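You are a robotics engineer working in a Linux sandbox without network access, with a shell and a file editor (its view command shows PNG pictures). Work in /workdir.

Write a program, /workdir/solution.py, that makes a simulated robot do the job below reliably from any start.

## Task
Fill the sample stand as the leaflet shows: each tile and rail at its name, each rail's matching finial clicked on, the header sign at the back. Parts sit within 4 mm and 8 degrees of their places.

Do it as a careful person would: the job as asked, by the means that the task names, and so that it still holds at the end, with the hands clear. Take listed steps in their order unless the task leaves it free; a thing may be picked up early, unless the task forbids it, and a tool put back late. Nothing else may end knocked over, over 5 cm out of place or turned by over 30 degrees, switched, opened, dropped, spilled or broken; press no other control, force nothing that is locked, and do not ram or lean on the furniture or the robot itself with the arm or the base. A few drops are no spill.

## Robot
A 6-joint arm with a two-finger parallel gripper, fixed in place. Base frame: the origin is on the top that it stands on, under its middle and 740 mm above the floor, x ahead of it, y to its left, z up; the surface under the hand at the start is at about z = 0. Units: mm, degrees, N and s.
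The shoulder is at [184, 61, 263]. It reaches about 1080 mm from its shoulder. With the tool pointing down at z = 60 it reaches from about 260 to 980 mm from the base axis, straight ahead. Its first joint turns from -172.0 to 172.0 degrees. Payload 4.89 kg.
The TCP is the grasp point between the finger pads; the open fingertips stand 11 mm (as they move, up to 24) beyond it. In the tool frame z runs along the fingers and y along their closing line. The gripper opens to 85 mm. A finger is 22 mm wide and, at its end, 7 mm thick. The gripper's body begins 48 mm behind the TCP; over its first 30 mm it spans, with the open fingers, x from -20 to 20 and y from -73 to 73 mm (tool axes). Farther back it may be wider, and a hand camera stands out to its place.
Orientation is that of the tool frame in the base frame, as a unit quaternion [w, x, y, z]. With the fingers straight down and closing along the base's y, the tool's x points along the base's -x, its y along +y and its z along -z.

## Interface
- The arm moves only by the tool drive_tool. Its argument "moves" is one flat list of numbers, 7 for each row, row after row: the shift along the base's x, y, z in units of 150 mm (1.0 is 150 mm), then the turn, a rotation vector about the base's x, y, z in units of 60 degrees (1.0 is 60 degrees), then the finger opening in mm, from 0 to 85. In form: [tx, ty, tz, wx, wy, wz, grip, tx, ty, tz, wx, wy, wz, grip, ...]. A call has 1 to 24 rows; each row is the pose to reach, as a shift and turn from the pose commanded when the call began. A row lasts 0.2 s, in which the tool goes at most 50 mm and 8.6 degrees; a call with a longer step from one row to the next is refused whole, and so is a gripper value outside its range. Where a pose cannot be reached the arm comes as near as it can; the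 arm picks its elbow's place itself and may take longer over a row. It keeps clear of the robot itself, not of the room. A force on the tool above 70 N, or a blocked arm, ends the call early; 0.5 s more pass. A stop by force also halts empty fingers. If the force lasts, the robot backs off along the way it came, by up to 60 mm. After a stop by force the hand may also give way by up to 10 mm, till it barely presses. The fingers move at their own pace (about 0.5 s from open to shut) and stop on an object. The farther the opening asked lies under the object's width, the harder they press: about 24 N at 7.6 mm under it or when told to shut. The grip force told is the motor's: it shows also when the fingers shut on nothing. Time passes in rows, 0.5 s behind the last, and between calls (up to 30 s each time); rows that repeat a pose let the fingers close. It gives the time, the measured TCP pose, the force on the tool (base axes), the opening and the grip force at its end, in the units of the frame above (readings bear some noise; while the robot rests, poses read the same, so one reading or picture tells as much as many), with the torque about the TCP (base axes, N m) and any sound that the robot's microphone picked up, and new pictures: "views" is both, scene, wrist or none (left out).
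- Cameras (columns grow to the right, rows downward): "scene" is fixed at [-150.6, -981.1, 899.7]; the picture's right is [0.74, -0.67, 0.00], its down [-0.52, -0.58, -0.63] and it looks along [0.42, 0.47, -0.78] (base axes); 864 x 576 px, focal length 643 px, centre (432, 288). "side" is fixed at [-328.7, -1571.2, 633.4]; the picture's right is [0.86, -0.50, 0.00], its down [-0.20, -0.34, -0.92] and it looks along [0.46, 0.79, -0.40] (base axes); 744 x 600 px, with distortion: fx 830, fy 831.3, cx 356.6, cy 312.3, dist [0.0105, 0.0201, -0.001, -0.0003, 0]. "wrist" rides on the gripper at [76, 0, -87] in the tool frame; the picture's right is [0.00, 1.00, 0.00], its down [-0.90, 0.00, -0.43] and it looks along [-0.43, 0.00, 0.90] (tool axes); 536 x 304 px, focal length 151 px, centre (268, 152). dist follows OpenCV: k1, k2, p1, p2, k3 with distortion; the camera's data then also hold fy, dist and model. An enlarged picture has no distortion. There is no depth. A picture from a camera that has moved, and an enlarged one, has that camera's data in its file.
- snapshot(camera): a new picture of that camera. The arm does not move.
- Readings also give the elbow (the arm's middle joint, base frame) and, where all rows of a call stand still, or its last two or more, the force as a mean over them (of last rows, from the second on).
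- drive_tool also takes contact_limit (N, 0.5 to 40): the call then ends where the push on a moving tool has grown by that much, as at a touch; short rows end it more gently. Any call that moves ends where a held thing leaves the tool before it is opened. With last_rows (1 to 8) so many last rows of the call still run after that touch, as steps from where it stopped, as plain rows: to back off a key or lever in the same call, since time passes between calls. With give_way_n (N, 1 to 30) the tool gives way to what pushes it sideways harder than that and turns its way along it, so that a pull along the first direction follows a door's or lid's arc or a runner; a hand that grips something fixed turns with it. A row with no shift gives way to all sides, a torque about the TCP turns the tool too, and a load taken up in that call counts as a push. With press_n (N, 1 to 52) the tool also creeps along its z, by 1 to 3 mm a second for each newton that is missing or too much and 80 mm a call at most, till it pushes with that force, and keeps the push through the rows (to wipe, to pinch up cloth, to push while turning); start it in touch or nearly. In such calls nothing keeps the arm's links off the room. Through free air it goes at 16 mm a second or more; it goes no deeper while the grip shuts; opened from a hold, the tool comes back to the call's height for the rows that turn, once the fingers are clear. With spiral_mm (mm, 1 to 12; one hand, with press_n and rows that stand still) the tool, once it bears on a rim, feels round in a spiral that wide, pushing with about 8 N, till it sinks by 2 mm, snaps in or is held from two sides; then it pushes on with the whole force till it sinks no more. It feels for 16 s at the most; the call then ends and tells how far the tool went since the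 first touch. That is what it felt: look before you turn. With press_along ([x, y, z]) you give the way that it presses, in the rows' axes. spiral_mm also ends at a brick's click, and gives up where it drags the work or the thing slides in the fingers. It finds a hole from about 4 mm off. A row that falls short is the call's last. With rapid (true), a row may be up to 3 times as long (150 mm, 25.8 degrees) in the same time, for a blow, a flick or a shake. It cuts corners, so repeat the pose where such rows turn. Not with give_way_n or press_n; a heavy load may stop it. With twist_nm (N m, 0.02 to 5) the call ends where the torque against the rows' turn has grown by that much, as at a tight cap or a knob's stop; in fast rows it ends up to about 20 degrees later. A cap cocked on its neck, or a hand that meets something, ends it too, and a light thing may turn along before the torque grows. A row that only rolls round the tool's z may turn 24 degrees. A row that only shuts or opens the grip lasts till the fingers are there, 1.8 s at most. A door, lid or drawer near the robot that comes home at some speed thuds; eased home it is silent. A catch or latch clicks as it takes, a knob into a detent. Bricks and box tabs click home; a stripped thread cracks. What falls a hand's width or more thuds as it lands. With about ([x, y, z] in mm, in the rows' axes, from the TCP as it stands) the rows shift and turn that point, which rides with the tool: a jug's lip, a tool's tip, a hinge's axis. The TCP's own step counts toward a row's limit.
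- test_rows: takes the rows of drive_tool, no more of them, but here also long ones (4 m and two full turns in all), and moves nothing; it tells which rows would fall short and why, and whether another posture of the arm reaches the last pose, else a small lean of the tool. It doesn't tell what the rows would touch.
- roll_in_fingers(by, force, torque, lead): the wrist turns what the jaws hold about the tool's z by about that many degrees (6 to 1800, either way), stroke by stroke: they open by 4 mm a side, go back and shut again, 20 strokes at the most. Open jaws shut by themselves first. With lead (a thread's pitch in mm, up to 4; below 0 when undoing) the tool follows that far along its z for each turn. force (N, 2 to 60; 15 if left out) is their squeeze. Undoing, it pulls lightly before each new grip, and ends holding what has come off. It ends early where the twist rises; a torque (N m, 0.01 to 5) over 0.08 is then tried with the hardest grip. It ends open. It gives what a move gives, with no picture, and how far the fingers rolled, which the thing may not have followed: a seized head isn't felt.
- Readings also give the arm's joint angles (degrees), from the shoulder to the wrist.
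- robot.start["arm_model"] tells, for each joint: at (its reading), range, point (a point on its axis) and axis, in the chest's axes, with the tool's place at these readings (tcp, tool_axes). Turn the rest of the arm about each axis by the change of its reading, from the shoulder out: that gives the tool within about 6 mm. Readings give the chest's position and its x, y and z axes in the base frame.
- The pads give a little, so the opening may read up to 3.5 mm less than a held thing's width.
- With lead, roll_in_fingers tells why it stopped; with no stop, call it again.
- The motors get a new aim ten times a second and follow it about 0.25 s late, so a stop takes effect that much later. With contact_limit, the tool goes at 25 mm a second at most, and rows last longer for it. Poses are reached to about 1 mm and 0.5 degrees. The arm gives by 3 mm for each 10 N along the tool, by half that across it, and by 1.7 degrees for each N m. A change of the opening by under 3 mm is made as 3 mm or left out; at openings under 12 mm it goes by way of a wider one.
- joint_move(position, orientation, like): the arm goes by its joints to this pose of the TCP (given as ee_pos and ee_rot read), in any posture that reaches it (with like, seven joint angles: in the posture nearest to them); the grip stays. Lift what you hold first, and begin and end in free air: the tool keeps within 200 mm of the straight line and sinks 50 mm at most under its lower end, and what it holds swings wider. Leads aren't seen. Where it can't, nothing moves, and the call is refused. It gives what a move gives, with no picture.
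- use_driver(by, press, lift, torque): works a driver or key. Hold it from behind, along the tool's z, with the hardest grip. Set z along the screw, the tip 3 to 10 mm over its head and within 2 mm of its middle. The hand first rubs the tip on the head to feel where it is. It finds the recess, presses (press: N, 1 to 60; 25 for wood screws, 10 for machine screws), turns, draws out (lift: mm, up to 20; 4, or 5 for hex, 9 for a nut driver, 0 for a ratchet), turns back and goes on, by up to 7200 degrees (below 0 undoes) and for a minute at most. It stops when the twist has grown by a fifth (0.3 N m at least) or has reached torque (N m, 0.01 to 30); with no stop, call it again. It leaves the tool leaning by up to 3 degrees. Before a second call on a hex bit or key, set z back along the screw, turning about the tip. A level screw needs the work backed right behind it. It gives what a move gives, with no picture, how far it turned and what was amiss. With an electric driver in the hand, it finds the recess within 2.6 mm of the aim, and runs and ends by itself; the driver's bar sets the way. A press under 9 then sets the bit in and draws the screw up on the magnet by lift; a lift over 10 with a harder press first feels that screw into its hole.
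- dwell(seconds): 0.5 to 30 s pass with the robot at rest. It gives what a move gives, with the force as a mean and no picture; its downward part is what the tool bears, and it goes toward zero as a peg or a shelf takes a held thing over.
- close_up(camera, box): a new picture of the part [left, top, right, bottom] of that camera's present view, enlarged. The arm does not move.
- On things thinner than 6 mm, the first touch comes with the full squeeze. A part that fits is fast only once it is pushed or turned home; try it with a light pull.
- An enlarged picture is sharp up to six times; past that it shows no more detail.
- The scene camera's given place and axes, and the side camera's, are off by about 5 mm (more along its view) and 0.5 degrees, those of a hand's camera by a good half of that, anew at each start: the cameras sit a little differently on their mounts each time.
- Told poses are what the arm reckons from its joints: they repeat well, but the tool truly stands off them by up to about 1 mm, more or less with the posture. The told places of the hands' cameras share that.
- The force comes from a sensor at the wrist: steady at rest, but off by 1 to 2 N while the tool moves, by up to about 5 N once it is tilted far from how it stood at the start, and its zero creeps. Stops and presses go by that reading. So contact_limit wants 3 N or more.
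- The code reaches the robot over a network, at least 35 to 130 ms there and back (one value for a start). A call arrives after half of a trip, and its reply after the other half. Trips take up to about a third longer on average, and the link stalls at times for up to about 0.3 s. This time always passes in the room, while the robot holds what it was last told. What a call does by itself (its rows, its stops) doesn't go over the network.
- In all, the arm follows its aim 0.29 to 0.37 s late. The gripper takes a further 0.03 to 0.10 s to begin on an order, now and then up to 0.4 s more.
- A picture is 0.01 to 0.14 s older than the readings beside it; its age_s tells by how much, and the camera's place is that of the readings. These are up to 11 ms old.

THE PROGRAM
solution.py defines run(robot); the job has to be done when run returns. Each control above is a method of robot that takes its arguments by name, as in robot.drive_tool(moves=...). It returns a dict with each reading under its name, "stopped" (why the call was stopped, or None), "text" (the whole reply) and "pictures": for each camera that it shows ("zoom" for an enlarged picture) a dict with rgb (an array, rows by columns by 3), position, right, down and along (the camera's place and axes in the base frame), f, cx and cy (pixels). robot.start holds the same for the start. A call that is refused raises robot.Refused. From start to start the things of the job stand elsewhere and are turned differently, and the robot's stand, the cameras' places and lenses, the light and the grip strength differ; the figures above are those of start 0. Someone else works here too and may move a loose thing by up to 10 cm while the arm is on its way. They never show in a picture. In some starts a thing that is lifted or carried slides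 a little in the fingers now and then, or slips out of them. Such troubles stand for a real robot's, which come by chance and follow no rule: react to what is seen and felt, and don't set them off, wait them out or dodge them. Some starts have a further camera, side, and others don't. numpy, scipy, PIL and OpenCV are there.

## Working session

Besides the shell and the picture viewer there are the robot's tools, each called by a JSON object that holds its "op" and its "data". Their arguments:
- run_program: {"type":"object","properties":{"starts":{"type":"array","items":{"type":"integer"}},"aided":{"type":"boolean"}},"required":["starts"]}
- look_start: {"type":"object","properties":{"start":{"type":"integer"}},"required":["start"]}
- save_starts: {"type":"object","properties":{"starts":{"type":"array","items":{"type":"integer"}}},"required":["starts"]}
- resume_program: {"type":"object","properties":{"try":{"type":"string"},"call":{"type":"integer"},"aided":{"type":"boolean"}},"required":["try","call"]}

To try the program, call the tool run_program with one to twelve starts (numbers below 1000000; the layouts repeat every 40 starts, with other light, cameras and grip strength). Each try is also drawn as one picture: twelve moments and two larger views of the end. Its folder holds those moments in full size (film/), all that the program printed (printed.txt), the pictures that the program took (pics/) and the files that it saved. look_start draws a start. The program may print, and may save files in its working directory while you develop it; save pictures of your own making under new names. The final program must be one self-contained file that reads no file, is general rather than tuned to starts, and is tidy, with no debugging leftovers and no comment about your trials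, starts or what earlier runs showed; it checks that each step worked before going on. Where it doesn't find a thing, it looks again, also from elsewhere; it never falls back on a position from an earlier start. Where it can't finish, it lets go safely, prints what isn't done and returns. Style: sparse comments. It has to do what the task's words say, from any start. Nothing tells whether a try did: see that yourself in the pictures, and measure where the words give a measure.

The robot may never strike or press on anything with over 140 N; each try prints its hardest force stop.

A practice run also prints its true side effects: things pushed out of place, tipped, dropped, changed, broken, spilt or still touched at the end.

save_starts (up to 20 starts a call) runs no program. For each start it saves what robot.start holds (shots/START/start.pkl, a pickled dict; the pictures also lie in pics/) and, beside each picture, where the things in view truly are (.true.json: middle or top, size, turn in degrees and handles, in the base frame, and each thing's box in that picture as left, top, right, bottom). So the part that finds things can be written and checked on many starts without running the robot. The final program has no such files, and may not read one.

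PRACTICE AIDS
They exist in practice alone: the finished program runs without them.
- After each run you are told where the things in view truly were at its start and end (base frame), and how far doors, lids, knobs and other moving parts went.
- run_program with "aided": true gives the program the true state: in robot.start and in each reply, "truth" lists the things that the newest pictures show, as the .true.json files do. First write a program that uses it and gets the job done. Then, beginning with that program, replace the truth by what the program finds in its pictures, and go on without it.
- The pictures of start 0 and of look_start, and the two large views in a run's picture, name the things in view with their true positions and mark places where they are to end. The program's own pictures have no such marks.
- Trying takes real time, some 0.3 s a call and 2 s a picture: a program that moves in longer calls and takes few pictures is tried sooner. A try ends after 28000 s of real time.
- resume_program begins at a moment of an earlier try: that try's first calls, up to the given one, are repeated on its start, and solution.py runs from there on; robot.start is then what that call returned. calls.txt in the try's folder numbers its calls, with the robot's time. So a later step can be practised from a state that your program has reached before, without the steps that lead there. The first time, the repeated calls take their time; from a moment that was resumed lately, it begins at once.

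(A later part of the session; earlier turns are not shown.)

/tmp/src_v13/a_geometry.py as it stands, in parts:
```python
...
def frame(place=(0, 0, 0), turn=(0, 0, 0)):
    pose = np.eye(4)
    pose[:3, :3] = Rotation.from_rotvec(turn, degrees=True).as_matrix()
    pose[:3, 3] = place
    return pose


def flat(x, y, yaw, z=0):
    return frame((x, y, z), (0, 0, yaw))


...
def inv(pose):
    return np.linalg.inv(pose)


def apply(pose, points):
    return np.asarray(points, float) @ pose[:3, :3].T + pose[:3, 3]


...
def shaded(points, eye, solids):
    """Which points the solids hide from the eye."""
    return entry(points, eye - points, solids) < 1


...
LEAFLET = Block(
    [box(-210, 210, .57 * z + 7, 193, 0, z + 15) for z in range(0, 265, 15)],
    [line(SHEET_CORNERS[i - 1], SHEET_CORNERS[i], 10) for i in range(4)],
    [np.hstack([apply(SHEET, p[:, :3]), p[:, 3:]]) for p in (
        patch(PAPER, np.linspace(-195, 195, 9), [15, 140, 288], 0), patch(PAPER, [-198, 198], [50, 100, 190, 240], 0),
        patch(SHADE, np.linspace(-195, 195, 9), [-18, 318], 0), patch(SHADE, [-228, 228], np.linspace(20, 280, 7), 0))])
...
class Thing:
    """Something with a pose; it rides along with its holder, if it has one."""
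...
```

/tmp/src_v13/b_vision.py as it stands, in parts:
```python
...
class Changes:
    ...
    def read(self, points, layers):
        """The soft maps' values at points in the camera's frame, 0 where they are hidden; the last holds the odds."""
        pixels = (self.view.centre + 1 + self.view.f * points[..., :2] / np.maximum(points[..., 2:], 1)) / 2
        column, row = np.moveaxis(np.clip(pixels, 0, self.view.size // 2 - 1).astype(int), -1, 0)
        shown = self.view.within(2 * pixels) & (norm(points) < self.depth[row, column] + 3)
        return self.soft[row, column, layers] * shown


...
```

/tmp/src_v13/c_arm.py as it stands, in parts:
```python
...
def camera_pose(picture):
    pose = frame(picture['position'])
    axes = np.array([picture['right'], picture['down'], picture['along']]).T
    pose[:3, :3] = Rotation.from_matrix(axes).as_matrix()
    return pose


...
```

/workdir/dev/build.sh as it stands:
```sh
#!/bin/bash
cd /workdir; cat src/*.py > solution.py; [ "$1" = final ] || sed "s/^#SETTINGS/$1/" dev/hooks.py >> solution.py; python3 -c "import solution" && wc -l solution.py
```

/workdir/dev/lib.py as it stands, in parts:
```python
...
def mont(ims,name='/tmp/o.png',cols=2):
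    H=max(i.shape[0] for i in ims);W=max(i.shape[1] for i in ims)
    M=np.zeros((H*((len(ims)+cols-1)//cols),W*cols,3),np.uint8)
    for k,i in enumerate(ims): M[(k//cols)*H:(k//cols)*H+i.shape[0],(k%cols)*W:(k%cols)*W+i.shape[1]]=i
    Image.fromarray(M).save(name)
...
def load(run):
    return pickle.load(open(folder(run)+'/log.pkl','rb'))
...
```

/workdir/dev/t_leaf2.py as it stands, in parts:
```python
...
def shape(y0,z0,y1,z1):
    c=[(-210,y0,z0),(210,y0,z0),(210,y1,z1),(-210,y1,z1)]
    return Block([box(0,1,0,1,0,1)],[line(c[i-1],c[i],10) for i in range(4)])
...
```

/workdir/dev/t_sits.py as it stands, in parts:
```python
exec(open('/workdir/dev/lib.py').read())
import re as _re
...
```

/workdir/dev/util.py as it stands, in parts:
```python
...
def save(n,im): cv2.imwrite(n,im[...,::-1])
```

{"op": "run_program", "data": {"starts": [285,286,287,288,289,290,291,292,293,294,295,296]}}

```text
start 285: the program ran to its end; ended at 804 s after 495 calls; force stops 0; side effects: none; picture: runs/043_start285/film.png
truly, at the start (base frame, mm): sample stand middle [317.0, -481.0, 45.0], turned -85.0 degrees; blue enamel tile middle [305.0, -223.0, 47.0], turned -90.0 degrees; red enamel tile middle [365.0, -127.0, 47.0], turned -90.0 degrees; cream enamel tile middle [245.0, -223.0, 47.0], turned -90.0 degrees; green enamel tile middle [245.0, -127.0, 47.0], turned -90.0 degrees; black enamel tile middle [365.0, -223.0, 47.0], turned -90.0 degrees; yellow enamel tile middle [305.0, -127.0, 47.0], turned -90.0 degrees; header sign middle [420.0, -175.0, 49.0], turned -90.0 degrees; brass rail sample middle [366.0, -782.0, 56.0], turned -88.0 degrees; copper rail sample middle [367.0, -837.0, 56.0], turned -88.0 degrees; nickel rail sample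 middle [364.0, -727.0, 56.0], turned -88.0 degrees; brass finial middle [272.0, -839.0, 25.0], turned 92.0 degrees; copper finial middle [221.0, -752.0, 25.0], turned 143.0 degrees; nickel finial middle [271.0, -784.0, 25.0], turned 92.0 degrees; tile board middle [320.0, -175.0, 14.0], turned -90.0 degrees
truly, at the end (base frame, mm): sample stand middle [238.0, -492.0, 45.0], turned -85.0 degrees; blue enamel tile middle [177.0, -371.0, 46.0], turned -85.0 degrees; red enamel tile middle [183.0, -441.0, 46.0], turned -85.0 degrees; cream enamel tile middle [189.0, -511.0, 46.0], turned -85.0 degrees; green enamel tile middle [232.0, -367.0, 70.0], turned -85.0 degrees; black enamel tile middle [238.0, -437.0, 70.0], turned -85.0 degrees; yellow enamel tile middle [243.0, -506.0, 70.0], turned -85.0 degrees; header sign middle [296.0, -432.0, 112.0], turned -85.0 degrees; brass rail sample middle [194.0, -610.0, 55.0], turned -83.0 degrees; copper rail sample middle [248.0, -606.0, 55.0], turned -87.0 degrees; nickel rail sample middle [302.0, -601.0, 55.0], turned -86.0 degrees; brass finial middle [194.0, -610.0, 106.0], turned 84.0 degrees; copper finial middle [248.0, -606.0, 106.0], turned -155.0 degrees; nickel finial middle [302.0, -601.0, 106.0], turned 98.0 degrees; tile board middle [320.0, -175.0, 14.0], turned -90.0 degrees
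brass rail: it slid to the fingertips
copper finial: it slipped out of the fingers
The stand is filled.

start 286: the program ran to its end; ended at 802 s after 493 calls; force stops 0; side effects: none; picture: runs/043_start286/film.png
truly, at the start (base frame, mm): sample stand middle [520.0, -300.0, 45.0], turned -180.0 degrees; blue enamel tile middle [770.0, -328.0, 47.0], turned -177.0 degrees; red enamel tile middle [869.0, -383.0, 47.0], turned -177.0 degrees; cream enamel tile middle [767.0, -268.0, 47.0], turned -177.0 degrees; green enamel tile middle [863.0, -264.0, 47.0], turned -177.0 degrees; black enamel tile middle [773.0, -388.0, 47.0], turned -177.0 degrees; yellow enamel tile middle [866.0, -323.0, 47.0], turned -177.0 degrees; header sign middle [823.0, -441.0, 49.0], turned -177.0 degrees; brass rail sample middle [230.0, -370.0, 56.0], turned -180.0 degrees; copper rail sample middle [175.0, -370.0, 56.0], turned -180.0 degrees; nickel rail sample middle [285.0, -370.0, 56.0], turned -180.0 degrees; brass finial middle [175.0, -275.0, 25.0], turned 0.0 degrees; copper finial middle [302.0, -236.0, 25.0], turned 0.0 degrees; nickel finial middle [297.0, -179.0, 16.0], turned 121.0 degrees
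truly, at the end (base frame, mm): sample stand middle [520.0, -300.0, 45.0], turned -180.0 degrees; blue enamel tile middle [645.0, -249.0, 46.0], turned -180.0 degrees; red enamel tile middle [575.0, -249.0, 46.0], turned 180.0 degrees; cream enamel tile middle [505.0, -249.0, 46.0], turned 180.0 degrees; green enamel tile middle [645.0, -304.0, 70.0], turned 180.0 degrees; black enamel tile middle [575.0, -304.0, 70.0], turned -180.0 degrees; yellow enamel tile middle [505.0, -304.0, 70.0], turned 180.0 degrees; header sign middle [575.0, -362.0, 112.0], turned -180.0 degrees; brass rail sample middle [405.0, -246.0, 55.0], turned -179.0 degrees; copper rail sample middle [405.0, -300.0, 55.0], turned 178.0 degrees; nickel rail sample middle [405.0, -354.0, 55.0], turned -177.0 degrees; brass finial middle [405.0, -246.0, 106.0], turned 44.0 degrees; copper finial middle [405.0, -300.0, 106.0], turned 7.0 degrees; nickel finial middle [405.0, -354.0, 106.0], turned 130.0 degrees; rail board middle [230.0, -320.0, 15.0], turned -180.0 degrees; stand leaflet middle [250.0, -575.0, 133.0], turned 180.0 degrees
green tile: it slipped out of the fingers
copper rail: it slid to the fingertips
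nickel finial: it slipped out of the fingers
The stand is filled.

start 287: the program ran to its end; ended at 591 s after 408 calls; force stops 0; side effects: none; picture: runs/043_start287/film.png
truly, at the start (base frame, mm): sample stand middle [518.0, -317.0, 45.0], turned -177.0 degrees; blue enamel tile middle [775.0, -335.0, 47.0], turned 179.0 degrees; red enamel tile middle [870.0, -397.0, 47.0], turned 179.0 degrees; cream enamel tile middle [776.0, -275.0, 47.0], turned 179.0 degrees; green enamel tile middle [872.0, -277.0, 47.0], turned 179.0 degrees; black enamel tile middle [774.0, -395.0, 47.0], turned 179.0 degrees; yellow enamel tile middle [871.0, -337.0, 47.0], turned 179.0 degrees; header sign middle [821.0, -451.0, 49.0], turned 179.0 degrees; brass rail sample middle [230.0, -370.0, 56.0], turned -180.0 degrees; copper rail sample middle [175.0, -370.0, 56.0], turned -180.0 degrees; nickel rail sample middle [285.0, -370.0, 56.0], turned -180.0 degrees; brass finial middle [79.0, -314.0, 16.0], turned -91.0 degrees; copper finial middle [293.0, -236.0, 25.0], turned -11.0 degrees; nickel finial middle [233.0, -266.0, 25.0], turned -159.0 degrees
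truly, at the end (base frame, mm): sample stand middle [518.0, -317.0, 45.0], turned -177.0 degrees; blue enamel tile middle [641.0, -258.0, 46.0], turned -177.0 degrees; red enamel tile middle [571.0, -263.0, 46.0], turned -177.0 degrees; cream enamel tile middle [501.0, -266.0, 46.0], turned -177.0 degrees; green enamel tile middle [644.0, -314.0, 70.0], turned -177.0 degrees; black enamel tile middle [573.0, -318.0, 70.0], turned -177.0 degrees; yellow enamel tile middle [504.0, -322.0, 70.0], turned -177.0 degrees; header sign middle [577.0, -373.0, 112.0], turned -177.0 degrees; brass rail sample middle [401.0, -269.0, 55.0], turned -176.0 degrees; copper rail sample middle [404.0, -323.0, 55.0], turned -176.0 degrees; nickel rail sample middle [406.0, -377.0, 55.0], turned -177.0 degrees; brass finial middle [401.0, -269.0, 106.0], turned 8.0 degrees; copper finial middle [404.0, -323.0, 106.0], turned 8.0 degrees; nickel finial middle [406.0, -377.0, 106.0], turned -129.0 degrees; tile board middle [823.0, -351.0, 14.0], turned 179.0 degrees; rail board middle [230.0, -320.0, 15.0], turned 180.0 degrees
The stand is filled.

start 288: the program ran to its end; ended at 825 s after 519 calls; force stops 0; side effects: none; picture: runs/043_start288/film.png
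truly, at the start (base frame, mm): sample stand middle [521.0, -312.0, 45.0], turned 178.0 degrees; blue enamel tile middle [772.0, -332.0, 47.0], turned 179.0 degrees; red enamel tile middle [867.0, -394.0, 47.0], turned 179.0 degrees; cream enamel tile middle [774.0, -272.0, 47.0], turned 179.0 degrees; green enamel tile middle [870.0, -274.0, 47.0], turned 179.0 degrees; black enamel tile middle [771.0, -392.0, 47.0], turned 179.0 degrees; yellow enamel tile middle [868.0, -334.0, 47.0], turned 179.0 degrees; header sign middle [818.0, -448.0, 49.0], turned 179.0 degrees; brass rail sample middle [230.0, -370.0, 56.0], turned -180.0 degrees; copper rail sample middle [175.0, -370.0, 56.0], turned -180.0 degrees; nickel rail sample middle [285.0, -370.0, 56.0], turned -180.0 degrees; brass finial middle [60.0, -310.0, 16.0], turned -67.0 degrees; copper finial middle [301.0, -228.0, 25.0], turned 149.0 degrees; nickel finial middle [230.0, -275.0, 25.0], turned 0.0 degrees
truly, at the end (base frame, mm): sample stand middle [521.0, -312.0, 45.0], turned 178.0 degrees; blue enamel tile middle [647.0, -265.0, 46.0], turned -1.0 degrees; red enamel tile middle [577.0, -262.0, 46.0], turned 178.0 degrees; cream enamel tile middle [508.0, -260.0, 46.0], turned 178.0 degrees; green enamel tile middle [646.0, -319.0, 70.0], turned 179.0 degrees; black enamel tile middle [576.0, -318.0, 70.0], turned 178.0 degrees; yellow enamel tile middle [506.0, -316.0, 70.0], turned 178.0 degrees; header sign middle [575.0, -373.0, 112.0], turned 178.0 degrees; brass rail sample middle [407.0, -255.0, 55.0], turned 179.0 degrees; copper rail sample middle [406.0, -309.0, 55.0], turned 179.0 degrees; nickel rail sample middle [404.0, -363.0, 55.0], turned -179.0 degrees; brass finial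 middle [407.0, -255.0, 106.0], turned -98.0 degrees; copper finial middle [406.0, -309.0, 106.0], turned 150.0 degrees; nickel finial middle [404.0, -363.0, 106.0], turned 28.0 degrees; tile board middle [820.0, -348.0, 14.0], turned 179.0 degrees; stand leaflet middle [287.0, -549.0, 133.0], turned -177.0 degrees
header sign: it slipped out of the fingers
blue tile: it slipped out of the fingers
The stand is filled.

start 289: the program ran to its end; ended at 655 s after 400 calls; force stops 0; side effects: none; picture: runs/043_start289/film.png
truly, at the start (base frame, mm): sample stand middle [520.0, -300.0, 45.0], turned -180.0 degrees; blue enamel tile middle [777.0, -305.0, 47.0], turned 180.0 degrees; red enamel tile middle [873.0, -365.0, 47.0], turned 180.0 degrees; cream enamel tile middle [777.0, -245.0, 47.0], turned 180.0 degrees; green enamel tile middle [873.0, -245.0, 47.0], turned 180.0 degrees; black enamel tile middle [777.0, -365.0, 47.0], turned 180.0 degrees; yellow enamel tile middle [873.0, -305.0, 47.0], turned 180.0 degrees; header sign middle [825.0, -420.0, 49.0], turned 180.0 degrees; brass rail sample middle [235.0, -371.0, 56.0], turned -175.0 degrees; copper rail sample middle [180.0, -376.0, 56.0], turned -175.0 degrees; nickel rail sample middle [290.0, -366.0, 56.0], turned -175.0 degrees; brass finial middle [201.0, -275.0, 25.0], turned -75.0 degrees; copper finial middle [316.0, -288.0, 25.0], turned -122.0 degrees; nickel finial middle [253.0, -154.0, 16.0], turned -87.0 degrees; stand leaflet middle [219.0, -559.0, 133.0], turned 178.0 degrees; rail board middle [230.0, -321.0, 15.0], turned -175.0 degrees
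truly, at the end (base frame, mm): sample stand middle [520.0, -300.0, 45.0], turned -180.0 degrees; blue enamel tile middle [645.0, -249.0, 46.0], turned -180.0 degrees; red enamel tile middle [575.0, -249.0, 46.0], turned -180.0 degrees; cream enamel tile middle [505.0, -249.0, 46.0], turned -180.0 degrees; green enamel tile middle [645.0, -304.0, 70.0], turned 180.0 degrees; black enamel tile middle [575.0, -304.0, 70.0], turned -180.0 degrees; yellow enamel tile middle [505.0, -304.0, 70.0], turned 180.0 degrees; header sign middle [575.0, -360.0, 112.0], turned -180.0 degrees; brass rail sample middle [405.0, -246.0, 55.0], turned -180.0 degrees; copper rail sample middle [405.0, -300.0, 55.0], turned 180.0 degrees; nickel rail sample middle [405.0, -354.0, 55.0], turned -180.0 degrees; brass finial middle [405.0, -246.0, 106.0], turned -44.0 degrees; copper finial middle [405.0, -300.0, 106.0], turned -134.0 degrees; nickel finial middle [405.0, -354.0, 106.0], turned -75.0 degrees; tile board middle [825.0, -320.0, 14.0], turned -180.0 degrees; rail board middle [230.0, -321.0, 15.0], turned -175.0 degrees
green tile: it slipped out of the fingers
The stand is filled.

start 290: the program ran to its end; ended at 582 s after 387 calls; force stops 0; side effects: none; picture: runs/043_start290/film.png
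truly, at the start (base frame, mm): sample stand middle [308.0, -483.0, 45.0], turned -89.0 degrees; blue enamel tile middle [305.0, -223.0, 47.0], turned -90.0 degrees; red enamel tile middle [365.0, -127.0, 47.0], turned -90.0 degrees; cream enamel tile middle [245.0, -223.0, 47.0], turned -90.0 degrees; green enamel tile middle [245.0, -127.0, 47.0], turned -90.0 degrees; black enamel tile middle [365.0, -223.0, 47.0], turned -90.0 degrees; yellow enamel tile middle [305.0, -127.0, 47.0], turned -90.0 degrees; header sign middle [420.0, -175.0, 49.0], turned -90.0 degrees; brass rail sample middle [370.0, -770.0, 56.0], turned -90.0 degrees; copper rail sample middle [370.0, -825.0, 56.0], turned -90.0 degrees; nickel rail sample middle [370.0, -715.0, 56.0], turned -90.0 degrees; brass finial middle [275.0, -825.0, 25.0], turned 90.0 degrees; copper finial middle [169.0, -727.0, 16.0], turned 164.0 degrees; nickel finial middle [275.0, -770.0, 25.0], turned 90.0 degrees; tile board middle [320.0, -175.0, 14.0], turned -90.0 degrees
truly, at the end (base frame, mm): sample stand middle [308.0, -483.0, 45.0], turned -89.0 degrees; blue enamel tile middle [255.0, -359.0, 46.0], turned -89.0 degrees; red enamel tile middle [256.0, -429.0, 46.0], turned -89.0 degrees; cream enamel tile middle [257.0, -498.0, 46.0], turned -89.0 degrees; green enamel tile middle [311.0, -359.0, 70.0], turned -89.0 degrees; black enamel tile middle [311.0, -428.0, 70.0], turned -89.0 degrees; yellow enamel tile middle [312.0, -499.0, 70.0], turned -89.0 degrees; header sign middle [367.0, -428.0, 112.0], turned -89.0 degrees; brass rail sample middle [255.0, -599.0, 55.0], turned -91.0 degrees; copper rail sample middle [309.0, -598.0, 55.0], turned -90.0 degrees; nickel rail sample middle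 [363.0, -597.0, 55.0], turned -89.0 degrees; brass finial middle [255.0, -599.0, 106.0], turned 80.0 degrees; copper finial middle [309.0, -598.0, 106.0], turned -173.0 degrees; nickel finial middle [363.0, -597.0, 106.0], turned 105.0 degrees; tile board middle [320.0, -175.0, 14.0], turned -90.0 degrees; rail board middle [320.0, -770.0, 15.0], turned -90.0 degrees
The stand is filled.

start 291: the program ran to its end; ended at 712 s after 433 calls; force stops 0; side effects: none; picture: runs/043_start291/film.png
truly, at the start (base frame, mm): sample stand middle [522.0, -319.0, 45.0], turned -176.0 degrees; blue enamel tile middle [774.0, -308.0, 47.0], turned 179.0 degrees; red enamel tile middle [868.0, -371.0, 47.0], turned 179.0 degrees; cream enamel tile middle [775.0, -248.0, 47.0], turned 179.0 degrees; green enamel tile middle [871.0, -251.0, 47.0], turned 179.0 degrees; black enamel tile middle [772.0, -368.0, 47.0], turned 179.0 degrees; yellow enamel tile middle [869.0, -311.0, 47.0], turned 179.0 degrees; header sign middle [819.0, -425.0, 49.0], turned 179.0 degrees; brass rail sample middle [230.0, -370.0, 56.0], turned -180.0 degrees; copper rail sample middle [175.0, -370.0, 56.0], turned -180.0 degrees; nickel rail sample middle [285.0, -370.0, 56.0], turned -180.0 degrees; brass finial middle [203.0, -273.0, 25.0], turned -59.0 degrees; copper finial middle [328.0, -162.0, 16.0], turned 21.0 degrees; nickel finial middle [263.0, -152.0, 16.0], turned 167.0 degrees; rail board middle [230.0, -320.0, 15.0], turned 180.0 degrees
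truly, at the end (base frame, mm): sample stand middle [522.0, -319.0, 45.0], turned -176.0 degrees; blue enamel tile middle [644.0, -260.0, 46.0], turned -177.0 degrees; red enamel tile middle [574.0, -264.0, 46.0], turned -176.0 degrees; cream enamel tile middle [504.0, -269.0, 46.0], turned -176.0 degrees; green enamel tile middle [647.0, -315.0, 70.0], turned -176.0 degrees; black enamel tile middle [577.0, -319.0, 70.0], turned -177.0 degrees; yellow enamel tile middle [508.0, -324.0, 70.0], turned -176.0 degrees; header sign middle [582.0, -375.0, 112.0], turned -176.0 degrees; brass rail sample middle [404.0, -272.0, 55.0], turned -176.0 degrees; copper rail sample middle [408.0, -326.0, 55.0], turned -176.0 degrees; nickel rail sample middle [411.0, -380.0, 55.0], turned -176.0 degrees; brass finial middle [404.0, -272.0, 106.0], turned -25.0 degrees; copper finial middle [408.0, -326.0, 106.0], turned 0.0 degrees; nickel finial middle [411.0, -380.0, 106.0], turned -174.0 degrees; tile board middle [821.0, -325.0, 14.0], turned 179.0 degrees; rail board middle [230.0, -320.0, 15.0], turned 180.0 degrees
copper finial: it slipped out of the fingers
The stand is filled.

start 292: the program ran to its end; ended at 713 s after 449 calls; force stops 0; side effects: none; picture: runs/043_start292/film.png
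truly, at the start (base frame, mm): sample stand middle [315.0, -479.0, 45.0], turned -92.0 degrees; blue enamel tile middle [305.0, -223.0, 47.0], turned -90.0 degrees; red enamel tile middle [365.0, -127.0, 47.0], turned -90.0 degrees; cream enamel tile middle [245.0, -223.0, 47.0], turned -90.0 degrees; green enamel tile middle [245.0, -127.0, 47.0], turned -90.0 degrees; black enamel tile middle [365.0, -223.0, 47.0], turned -90.0 degrees; yellow enamel tile middle [305.0, -127.0, 47.0], turned -90.0 degrees; header sign middle [420.0, -175.0, 49.0], turned -90.0 degrees; brass rail sample middle [370.0, -770.0, 56.0], turned -90.0 degrees; copper rail sample middle [370.0, -825.0, 56.0], turned -90.0 degrees; nickel rail sample middle [370.0, -715.0, 56.0], turned -90.0 degrees; brass finial middle [300.0, -848.0, 25.0], turned 95.0 degrees; copper finial middle [112.0, -701.0, 16.0], turned 60.0 degrees; nickel finial middle [275.0, -770.0, 25.0], turned 90.0 degrees
truly, at the end (base frame, mm): sample stand middle [315.0, -479.0, 45.0], turned -92.0 degrees; blue enamel tile middle [267.0, -352.0, 46.0], turned -92.0 degrees; red enamel tile middle [266.0, -423.0, 46.0], turned -92.0 degrees; cream enamel tile middle [264.0, -493.0, 46.0], turned -92.0 degrees; green enamel tile middle [322.0, -354.0, 70.0], turned -91.0 degrees; black enamel tile middle [320.0, -424.0, 70.0], turned -91.0 degrees; yellow enamel tile middle [318.0, -495.0, 70.0], turned -92.0 degrees; header sign middle [376.0, -426.0, 112.0], turned -92.0 degrees; brass rail sample middle [256.0, -592.0, 55.0], turned -92.0 degrees; copper rail sample middle [311.0, -594.0, 55.0], turned -92.0 degrees; nickel rail sample middle [364.0, -596.0, 55.0], turned -91.0 degrees; brass finial middle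 [256.0, -592.0, 106.0], turned 66.0 degrees; copper finial middle [311.0, -594.0, 106.0], turned 86.0 degrees; nickel finial middle [364.0, -596.0, 106.0], turned 85.0 degrees; tile board middle [320.0, -175.0, 14.0], turned -90.0 degrees; rail board middle [320.0, -770.0, 15.0], turned -90.0 degrees
nickel finial: it slipped out of the fingers
The stand is filled.

start 293: the program ran to its end; ended at 607 s after 414 calls; force stops 0; side effects: none; picture: runs/043_start293/film.png
truly, at the start (base frame, mm): sample stand middle [529.0, -312.0, 45.0], turned -178.0 degrees; blue enamel tile middle [777.0, -305.0, 47.0], turned 180.0 degrees; red enamel tile middle [873.0, -365.0, 47.0], turned 180.0 degrees; cream enamel tile middle [777.0, -245.0, 47.0], turned 180.0 degrees; green enamel tile middle [873.0, -245.0, 47.0], turned 180.0 degrees; black enamel tile middle [777.0, -365.0, 47.0], turned 180.0 degrees; yellow enamel tile middle [873.0, -305.0, 47.0], turned 180.0 degrees; header sign middle [825.0, -420.0, 49.0], turned 180.0 degrees; brass rail sample middle [230.0, -388.0, 56.0], turned -179.0 degrees; copper rail sample middle [175.0, -389.0, 56.0], turned -179.0 degrees; nickel rail sample middle [285.0, -386.0, 56.0], turned -179.0 degrees; brass finial middle [175.0, -186.0, 16.0], turned 171.0 degrees; copper finial middle [283.0, -291.0, 25.0], turned 1.0 degrees; nickel finial middle [310.0, -120.0, 16.0], turned -85.0 degrees; stand leaflet middle [256.0, -557.0, 133.0], turned 180.0 degrees; rail board middle [229.0, -338.0, 15.0], turned -179.0 degrees
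truly, at the end (base frame, mm): sample stand middle [529.0, -312.0, 45.0], turned -178.0 degrees; blue enamel tile middle [652.0, -256.0, 46.0], turned -178.0 degrees; red enamel tile middle [582.0, -260.0, 46.0], turned -178.0 degrees; cream enamel tile middle [512.0, -262.0, 46.0], turned -177.0 degrees; green enamel tile middle [655.0, -312.0, 70.0], turned -178.0 degrees; black enamel tile middle [584.0, -314.0, 70.0], turned -178.0 degrees; yellow enamel tile middle [514.0, -317.0, 70.0], turned -178.0 degrees; header sign middle [587.0, -370.0, 112.0], turned -178.0 degrees; brass rail sample middle [412.0, -263.0, 55.0], turned -178.0 degrees; copper rail sample middle [414.0, -317.0, 55.0], turned -178.0 degrees; nickel rail sample middle [416.0, -371.0, 55.0], turned -177.0 degrees; brass finial middle [412.0, -263.0, 106.0], turned 145.0 degrees; copper finial middle [414.0, -317.0, 106.0], turned 19.0 degrees; nickel finial middle [416.0, -371.0, 106.0], turned -85.0 degrees; tile board middle [825.0, -320.0, 14.0], turned -180.0 degrees; rail board middle [229.0, -338.0, 15.0], turned -179.0 degrees
The stand is filled.

start 294: the program ran to its end; ended at 1839 s after 1600 calls; force stops 0; side effects: none; picture: runs/043_start294/film.png
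truly, at the start (base frame, mm): sample stand middle [520.0, -300.0, 45.0], turned 180.0 degrees; blue enamel tile middle [769.0, -322.0, 47.0], turned -178.0 degrees; red enamel tile middle [867.0, -380.0, 47.0], turned -178.0 degrees; cream enamel tile middle [768.0, -262.0, 47.0], turned -178.0 degrees; green enamel tile middle [864.0, -260.0, 47.0], turned -178.0 degrees; black enamel tile middle [771.0, -382.0, 47.0], turned -178.0 degrees; yellow enamel tile middle [865.0, -320.0, 47.0], turned -178.0 degrees; header sign middle [821.0, -436.0, 49.0], turned -178.0 degrees; brass rail sample middle [230.0, -370.0, 56.0], turned -180.0 degrees; copper rail sample middle [175.0, -370.0, 56.0], turned -180.0 degrees; nickel rail sample middle [285.0, -370.0, 56.0], turned -180.0 degrees; brass finial middle [32.0, -387.0, 16.0], turned -166.0 degrees; copper finial middle [339.0, -287.0, 18.0], turned 80.0 degrees; nickel finial middle [294.0, -145.0, 16.0], turned 120.0 degrees; stand leaflet middle [289.0, -554.0, 133.0], turned 174.0 degrees; rail board middle [230.0, -320.0, 15.0], turned -180.0 degrees
truly, at the end (base frame, mm): sample stand middle [520.0, -300.0, 45.0], turned 180.0 degrees; blue enamel tile middle [645.0, -249.0, 46.0], turned -180.0 degrees; red enamel tile middle [575.0, -249.0, 46.0], turned 180.0 degrees; cream enamel tile middle [505.0, -249.0, 46.0], turned -180.0 degrees; green enamel tile middle [645.0, -304.0, 70.0], turned 180.0 degrees; black enamel tile middle [575.0, -304.0, 70.0], turned 180.0 degrees; yellow enamel tile middle [505.0, -304.0, 70.0], turned -180.0 degrees; header sign middle [575.0, -360.0, 112.0], turned 180.0 degrees; brass rail sample middle [405.0, -246.0, 55.0], turned 180.0 degrees; copper rail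 sample middle [404.0, -300.0, 55.0], turned -81.0 degrees; nickel rail sample middle [405.0, -354.0, 55.0], turned -178.0 degrees; brass finial middle [40.0, -574.0, 13.0], turned 172.0 degrees; copper finial middle [404.0, -300.0, 106.0], turned 158.0 degrees; nickel finial middle [405.0, -354.0, 106.0], turned 120.0 degrees; tile board middle [818.0, -336.0, 14.0], turned -178.0 degrees; rail board middle [230.0, -320.0, 15.0], turned -180.0 degrees
copper rail: it slipped out of the fingers
brass finial: it slipped out of the fingers
brass finial: it is not to be found
brass finial: it is not to be found
brass finial: it is not to be found
Not in place: brass finial

start 295: the program ran to its end; ended at 661 s after 424 calls; force stops 0; side effects: none; picture: runs/043_start295/film.png
truly, at the start (base frame, mm): sample stand middle [518.0, -306.0, 45.0], turned 178.0 degrees; blue enamel tile middle [777.0, -305.0, 47.0], turned 180.0 degrees; red enamel tile middle [873.0, -365.0, 47.0], turned 180.0 degrees; cream enamel tile middle [777.0, -245.0, 47.0], turned 180.0 degrees; green enamel tile middle [873.0, -245.0, 47.0], turned 180.0 degrees; black enamel tile middle [777.0, -365.0, 47.0], turned 180.0 degrees; yellow enamel tile middle [873.0, -305.0, 47.0], turned 180.0 degrees; header sign middle [825.0, -420.0, 49.0], turned 180.0 degrees; brass rail sample middle [216.0, -382.0, 56.0], turned -175.0 degrees; copper rail sample middle [161.0, -386.0, 56.0], turned -175.0 degrees; nickel rail sample middle [270.0, -377.0, 56.0], turned -175.0 degrees; brass finial middle [153.0, -291.0, 25.0], turned 5.0 degrees; copper finial middle [327.0, -151.0, 16.0], turned -109.0 degrees; nickel finial middle [259.0, -173.0, 16.0], turned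 -69.0 degrees; stand leaflet middle [245.0, -567.0, 133.0], turned -179.0 degrees; rail board middle [212.0, -332.0, 15.0], turned -175.0 degrees
truly, at the end (base frame, mm): sample stand middle [518.0, -306.0, 45.0], turned 178.0 degrees; blue enamel tile middle [645.0, -259.0, 46.0], turned 178.0 degrees; red enamel tile middle [575.0, -256.0, 46.0], turned 178.0 degrees; cream enamel tile middle [505.0, -254.0, 46.0], turned 178.0 degrees; green enamel tile middle [643.0, -314.0, 70.0], turned 178.0 degrees; black enamel tile middle [573.0, -312.0, 70.0], turned 178.0 degrees; yellow enamel tile middle [504.0, -309.0, 70.0], turned 178.0 degrees; header sign middle [572.0, -367.0, 112.0], turned 178.0 degrees; brass rail sample middle [405.0, -248.0, 55.0], turned 178.0 degrees; copper rail sample middle [403.0, -302.0, 55.0], turned 178.0 degrees; nickel rail sample middle [401.0, -356.0, 55.0], turned 179.0 degrees; brass finial middle [405.0, -248.0, 106.0], turned 48.0 degrees; copper finial middle [403.0, -302.0, 106.0], turned -108.0 degrees; nickel finial middle [401.0, -356.0, 106.0], turned -54.0 degrees; rail board middle [212.0, -332.0, 15.0], turned -175.0 degrees; stand leaflet middle [245.0, -567.0, 133.0], turned -179.0 degrees
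The stand is filled.

start 296: the program ran to its end; ended at 597 s after 388 calls; force stops 0; side effects: none; picture: runs/043_start296/film.png
truly, at the start (base frame, mm): sample stand middle [300.0, -480.0, 45.0], turned -90.0 degrees; blue enamel tile middle [305.0, -223.0, 47.0], turned -90.0 degrees; red enamel tile middle [365.0, -127.0, 47.0], turned -90.0 degrees; cream enamel tile middle [245.0, -223.0, 47.0], turned -90.0 degrees; green enamel tile middle [245.0, -127.0, 47.0], turned -90.0 degrees; black enamel tile middle [365.0, -223.0, 47.0], turned -90.0 degrees; yellow enamel tile middle [305.0, -127.0, 47.0], turned -90.0 degrees; header sign middle [420.0, -175.0, 49.0], turned -90.0 degrees; brass rail sample middle [370.0, -770.0, 56.0], turned -90.0 degrees; copper rail sample middle [370.0, -825.0, 56.0], turned -90.0 degrees; nickel rail sample middle [370.0, -715.0, 56.0], turned -90.0 degrees; brass finial middle [281.0, -936.0, 16.0], turned 0.0 degrees; copper finial middle [177.0, -734.0, 16.0], turned 137.0 degrees; nickel finial middle [275.0, -770.0, 25.0], turned 90.0 degrees; rail board middle [320.0, -770.0, 15.0], turned -90.0 degrees
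truly, at the end (base frame, mm): sample stand middle [300.0, -480.0, 45.0], turned -90.0 degrees; blue enamel tile middle [249.0, -355.0, 46.0], turned -90.0 degrees; red enamel tile middle [249.0, -425.0, 46.0], turned -89.0 degrees; cream enamel tile middle [250.0, -495.0, 46.0], turned -90.0 degrees; green enamel tile middle [304.0, -355.0, 70.0], turned -89.0 degrees; black enamel tile middle [304.0, -425.0, 70.0], turned -89.0 degrees; yellow enamel tile middle [304.0, -494.0, 70.0], turned -90.0 degrees; header sign middle [360.0, -425.0, 112.0], turned -90.0 degrees; brass rail sample middle [246.0, -595.0, 55.0], turned -90.0 degrees; copper rail sample middle [300.0, -595.0, 55.0], turned -90.0 degrees; nickel rail sample middle [354.0, -595.0, 55.0], turned -89.0 degrees; brass finial middle [246.0, -595.0, 106.0], turned -4.0 degrees; copper finial middle [300.0, -595.0, 106.0], turned 150.0 degrees; nickel finial middle [354.0, -595.0, 106.0], turned 105.0 degrees; tile board middle [320.0, -175.0, 14.0], turned -90.0 degrees; rail board middle [320.0, -770.0, 15.0], turned -90.0 degrees
The stand is filled.
```

View /workdir/runs/043_start294/film.png

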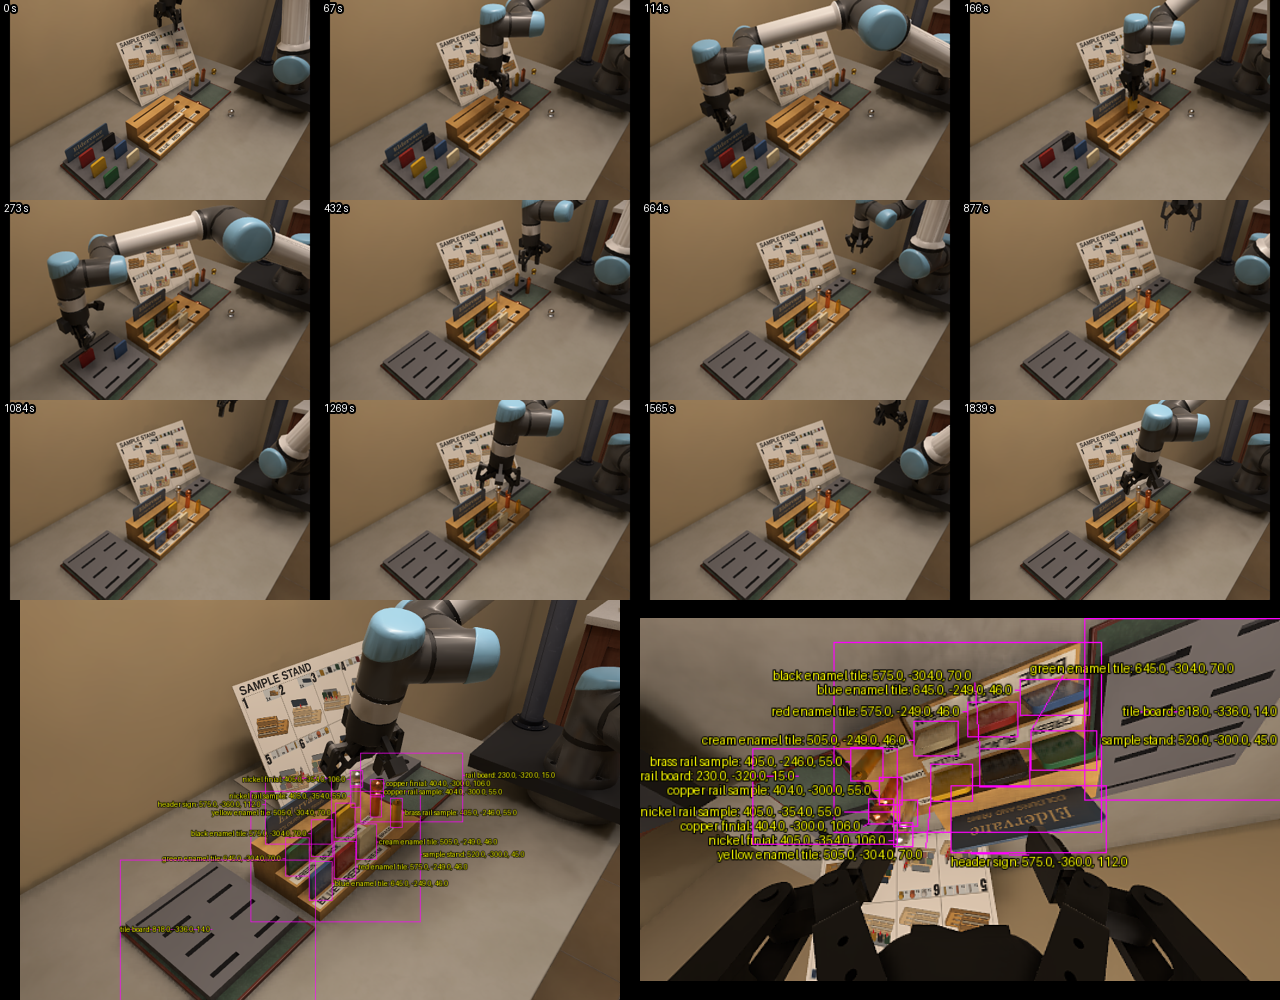

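```bash
cd /workdir; ls runs/043_start294/pics | wc -l; ls runs/043_start294/pics | sed -n '1,3p;$p'; grep -n -i "left the tool\|thud" runs/043_start294/calls.txt | cut -c1-250 | head; sed -n 560,563p runs/043_start294/calls.txt | cut -c1-300; ls runs/043_start288/pics | tail -4; ls runs/043_start288/film
```

```text
412
000_scene.json
000_scene.png
000_side.json
958_zoom.png
560 834.4 s test_rows
561 834.5 s test_rows
562 834.6 s test_rows
563 834.7 s test_rows
562_zoom.json
562_zoom.png
567_zoom.json
567_zoom.png
00_0s.png
01_44s.png
02_83s.png
03_110s.png
04_141s.png
05_198s.png
06_249s.png
07_351s.png
08_442s.png
09_550s.png
10_754s.png
11_825s.png
```

```bash
cd /workdir; cat > /tmp/a.py <<'E'
exec(open('/workdir/dev/lib.py').read())
d='/workdir/runs/043_start294/pics/'
P=np.array([40,-574,14.]); ims=[]
calls={int(l.split()[0]):l.split()[1] for l in open(d+'../calls.txt') if l.split() and l.split()[0].isdigit()}
for f in sorted(glob.glob(d+'*_zoom.json'),key=lambda f:int(f.split('/')[-1].split('_')[0])):
    n=int(f.split('/')[-1].split('_')[0])
    if float(calls.get(n,0))<660 or len(ims)>=30: continue
    j=json.load(open(f)); l=apply(inv(camera_pose(j)),P); im=np.array(Image.open(f[:-4]+'png').convert('RGB'))
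    px=np.array([j['cx'],j['cy']])+j['f']*l[:2]/l[2]
    if l[2]<0 or not(0<px[0]<im.shape[1] and 0<px[1]<im.shape[0]): continue
    s=250/(180*j['f']/l[2])
    c=cv2.warpAffine(im,np.array([[s,0,125-s*px[0]],[0,s,125-s*px[1]]]),(250,250),flags=cv2.INTER_CUBIC)
    cv2.putText(c,f"{n} {calls[n]} {np.round(j['position']).astype(int)}",(2,14),0,.45,(255,255,0),1); ims.append(c)
mont(ims,cols=6)
E
python3 /tmp/a.py
```

```text
(no output)
```

View /tmp/o.png

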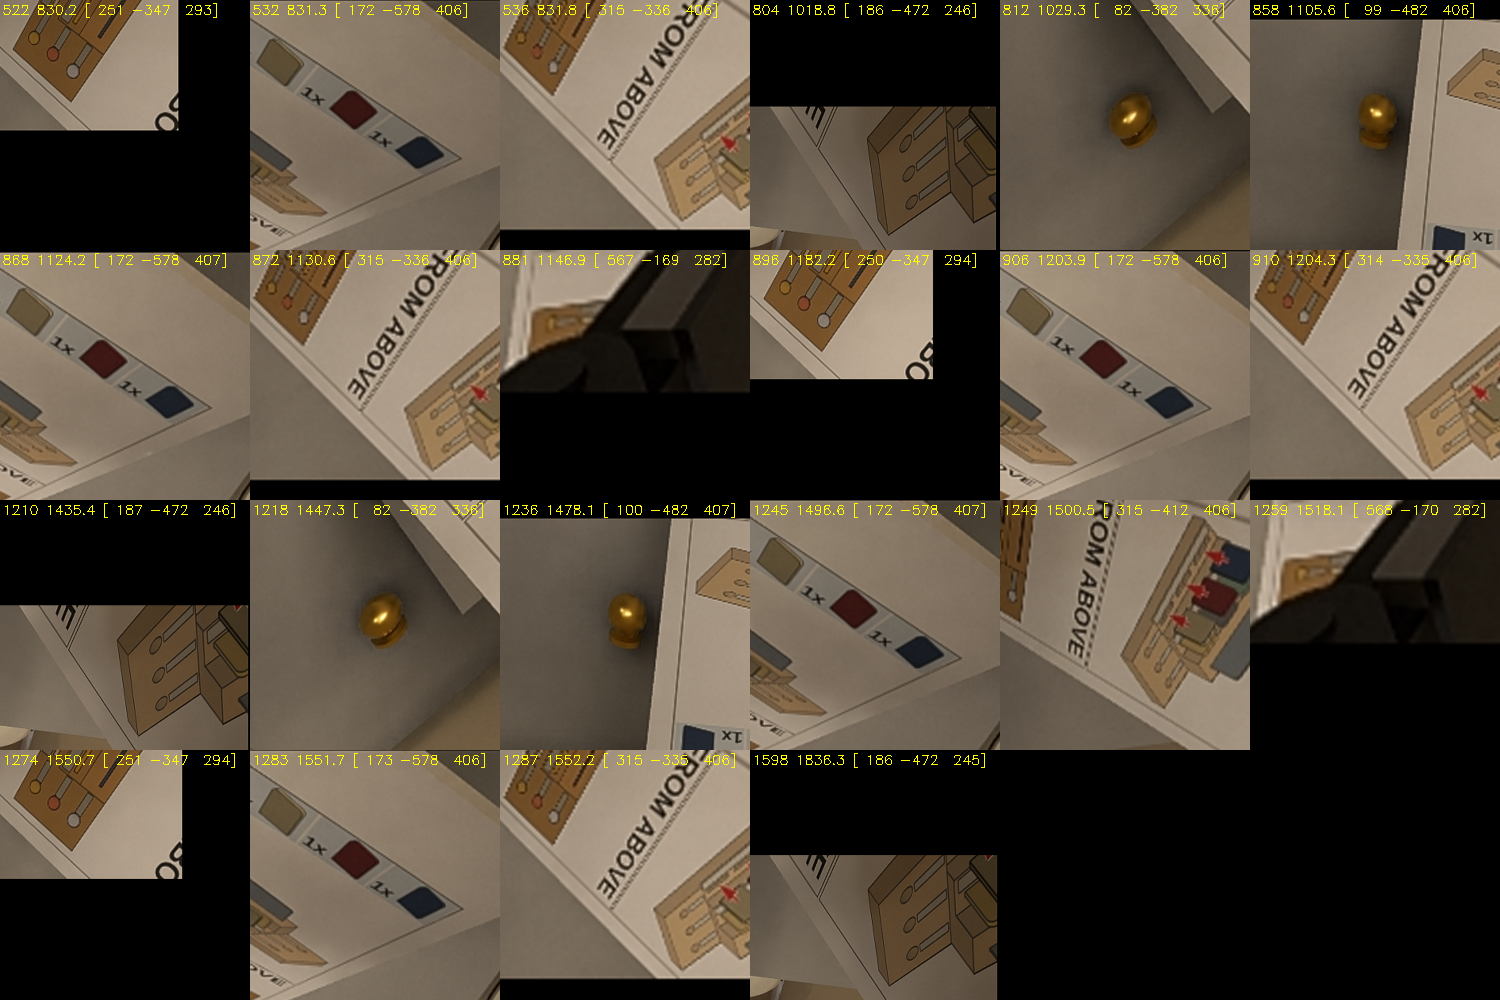

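```bash
cd /workdir; python3 - <<'E'
from PIL import Image
a=Image.open('/workdir/runs/043_start288/pics/567_zoom.png'); b=Image.open('/workdir/runs/043_start288/pics/562_zoom.png')
m=Image.new('RGB',(a.width+b.width,a.height)); m.paste(a,(0,0)); m.paste(b,(a.width,0)); m.resize((m.width*4//3,m.height*4//3)).save('/tmp/o.png')
E
dev/build.sh "PATIENCE = 1300"
```

```text
2269 solution.py
```

View /tmp/o.png

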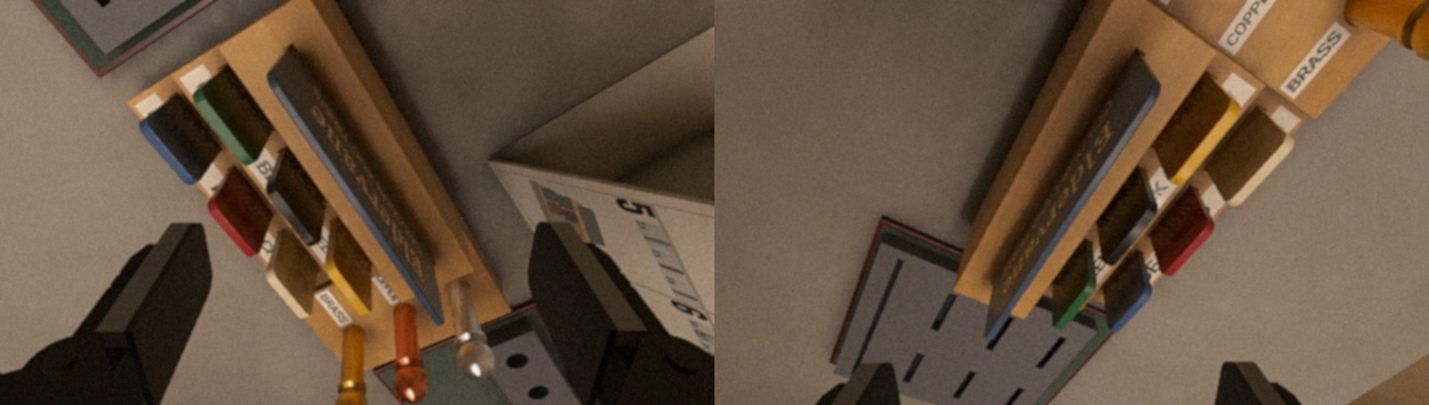

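{"op": "run_program", "data": {"starts": [294], "aided": true}}

```text
start 294: the program ran to its end; ended at 785 s after 544 calls; force stops 0; side effects: none; picture: runs/044_start294/film.png
truly, at the start (base frame, mm): sample stand middle [520.0, -300.0, 45.0], turned 180.0 degrees; blue enamel tile middle [769.0, -322.0, 47.0], turned -178.0 degrees; red enamel tile middle [867.0, -380.0, 47.0], turned -178.0 degrees; cream enamel tile middle [768.0, -262.0, 47.0], turned -178.0 degrees; green enamel tile middle [864.0, -260.0, 47.0], turned -178.0 degrees; black enamel tile middle [771.0, -382.0, 47.0], turned -178.0 degrees; yellow enamel tile middle [865.0, -320.0, 47.0], turned -178.0 degrees; header sign middle [821.0, -436.0, 49.0], turned -178.0 degrees; brass rail sample middle [230.0, -370.0, 56.0], turned -180.0 degrees; copper rail sample middle [175.0, -370.0, 56.0], turned -180.0 degrees; nickel rail sample middle [285.0, -370.0, 56.0], turned -180.0 degrees; brass finial middle [32.0, -387.0, 16.0], turned -166.0 degrees; copper finial middle [339.0, -287.0, 18.0], turned 80.0 degrees; nickel finial middle [294.0, -145.0, 16.0], turned 120.0 degrees; stand leaflet middle [289.0, -554.0, 133.0], turned 174.0 degrees; rail board middle [230.0, -320.0, 15.0], turned -180.0 degrees
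truly, at the end (base frame, mm): sample stand middle [520.0, -300.0, 45.0], turned 180.0 degrees; blue enamel tile middle [645.0, -249.0, 46.0], turned -180.0 degrees; red enamel tile middle [575.0, -249.0, 46.0], turned 180.0 degrees; cream enamel tile middle [505.0, -249.0, 46.0], turned -180.0 degrees; green enamel tile middle [645.0, -304.0, 70.0], turned -180.0 degrees; black enamel tile middle [575.0, -304.0, 70.0], turned 180.0 degrees; yellow enamel tile middle [505.0, -304.0, 70.0], turned -180.0 degrees; header sign middle [576.0, -362.0, 112.0], turned 180.0 degrees; brass rail sample middle [405.0, -246.0, 55.0], turned -180.0 degrees; copper rail sample middle [405.0, -300.0, 55.0], turned -179.0 degrees; nickel rail sample middle [405.0, -354.0, 55.0], turned -179.0 degrees; brass finial middle [405.0, -246.0, 106.0], turned 165.0 degrees; copper finial middle [405.0, -300.0, 106.0], turned -126.0 degrees; nickel finial middle [405.0, -354.0, 106.0], turned 130.0 degrees; tile board middle [818.0, -336.0, 14.0], turned -178.0 degrees; rail board middle [230.0, -320.0, 15.0], turned -180.0 degrees
copper finial: it slipped out of the fingers
The stand is filled.
[785] END real 462 cpu 130
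```

```bash
cd /workdir; cat > /tmp/a.py <<'E'
exec(open('/workdir/dev/lib.py').read())
d='/workdir/runs/043_start294/pics/'
P=np.array([40,-574,14.])
lf=Thing('leaflet',LEAFLET,flat(289,-554,174)@frame((0,-78,0)))
for f in sorted(glob.glob(d+'*_zoom.json'),key=lambda f:int(f.split('/')[-1].split('_')[0])):
    n=int(f.split('/')[-1].split('_')[0])
    if not 440<n<900: continue
    j=json.load(open(f)); c=camera_pose(j); l=apply(inv(c),P); im=Image.open(f[:-4]+'png')
    px=np.array([j['cx'],j['cy']])+j['f']*l[:2]/l[2]
    ray=c[:3,:3]@[(im.width/2-j['cx'])/j['f'],(im.height/2-j['cy'])/j['f'],1]; aim=c[:3,3]-ray*c[2,3]/ray[2]
    print(n,c[:3,3].round(),'aim',aim[:2].round(),'f',round(j['f']),'IN' if l[2]>0 and 0<px[0]<im.width and 0<px[1]<im.height else '', 'hid' if shaded(apply(inv(lf.pose),[P]),apply(inv(lf.pose),c[:3,3]),LEAFLET.solids)[0] else '')
E
python3 /tmp/a.py | cut -c1-80 | sed 's/  */ /g; s/\. / /g; s/\.\]/]/g' | paste - - | head -60
```

```text
447 [ 406 -321 268] aim [ 406 -283] f 572 hid	448 [1121 162 698] aim [ 261 -384] f 4073 hid
454 [ 403 -352 259] aim [ 405 -256] f 904 hid	467 [ 132 -331 220] aim [ 27 -392] f 713 
485 [ -12 -393 185] aim [ 38 -384] f 632 	491 [ 84 -453 167] aim [ 27 -384] f 512 
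499 [ -0 -368 175] aim [ 35 -388] f 814 	511 [ 101 -292 325] aim [ 100 -358] f 516 
518 [ 149 -516 294] aim [ 96 -405] f 422 hid	522 [ 251 -347 293] aim [ 125 -382] f 471 IN hid
527 [ 100 -258 450] aim [ 100 -338] f 361 	532 [ 172 -578 406] aim [ 92 -459] f 284 IN hid
536 [ 315 -336 406] aim [ 167 -387] f 321 IN hid	540 [386 -18 406] aim [ 298 -113] f 260 hid
545 [ 101 -350 406] aim [ 188 -255] f 260 	552 [ 434 -296 406] aim [ 331 -214] f 263 hid
557 [ 448 -308 214] aim [ 446 -363] f 676 hid	562 [ 371 -439 249] aim [ 460 -334] f 696 hid
568 [ 483 -374 215] aim [ 438 -347] f 549 hid	632 [ 118 -262 336] aim [ -99 -203] f 349 
696 [ 56 -498 246] aim [-103 -323] f 316 	763 [387 11 421] aim [ 387 -158] f 382 hid
769 [ 194 -316 421] aim [ 297 -233] f 268 	774 [ 574 -320 421] aim [ 441 -227] f 304 hid
779 [ 582 -150 194] aim [ 580 -255] f 623 hid	784 [ 506 -276 192] aim [ 594 -222] f 518 hid
789 [ 663 -251 193] aim [ 561 -227] f 574 hid	796 [ 27 -576 407] aim [-118 -525] f 319 
804 [ 186 -472 246] aim [ -88 -534] f 402 IN hid	812 [ 82 -382 336] aim [ -77 -503] f 284 IN 
827 [ 387 -158 245] aim [ 385 -462] f 391 hid	832 [ 285 -594 450] aim [ 322 -553] f 262 hid
838 [ 598 -578 406] aim [ 453 -528] f 319 hid	843 [ 155 -328 174] aim [ 153 -422] f 620 
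848 [ 78 -453 172] aim [ 158 -406] f 518 	853 [ 225 -456 174] aim [ 146 -407] f 523 hid
858 [ 99 -482 406] aim [ 99 -651] f 377 IN 	862 [ 100 -258 450] aim [ 101 -337] f 361 
868 [ 172 -578 407] aim [ 93 -458] f 286 IN hid	872 [ 315 -336 406] aim [ 167 -386] f 322 IN hid
877 [ 394 -149 239] aim [ 471 -334] f 215 hid	881 [ 567 -169 282] aim [ 555 -316] f 213 IN hid
885 [ 100 -292 325] aim [ 100 -357] f 517 	892 [ 150 -516 294] aim [ 96 -404] f 422 hid
896 [ 250 -347 294] aim [ 126 -382] f 468 IN hid	
```

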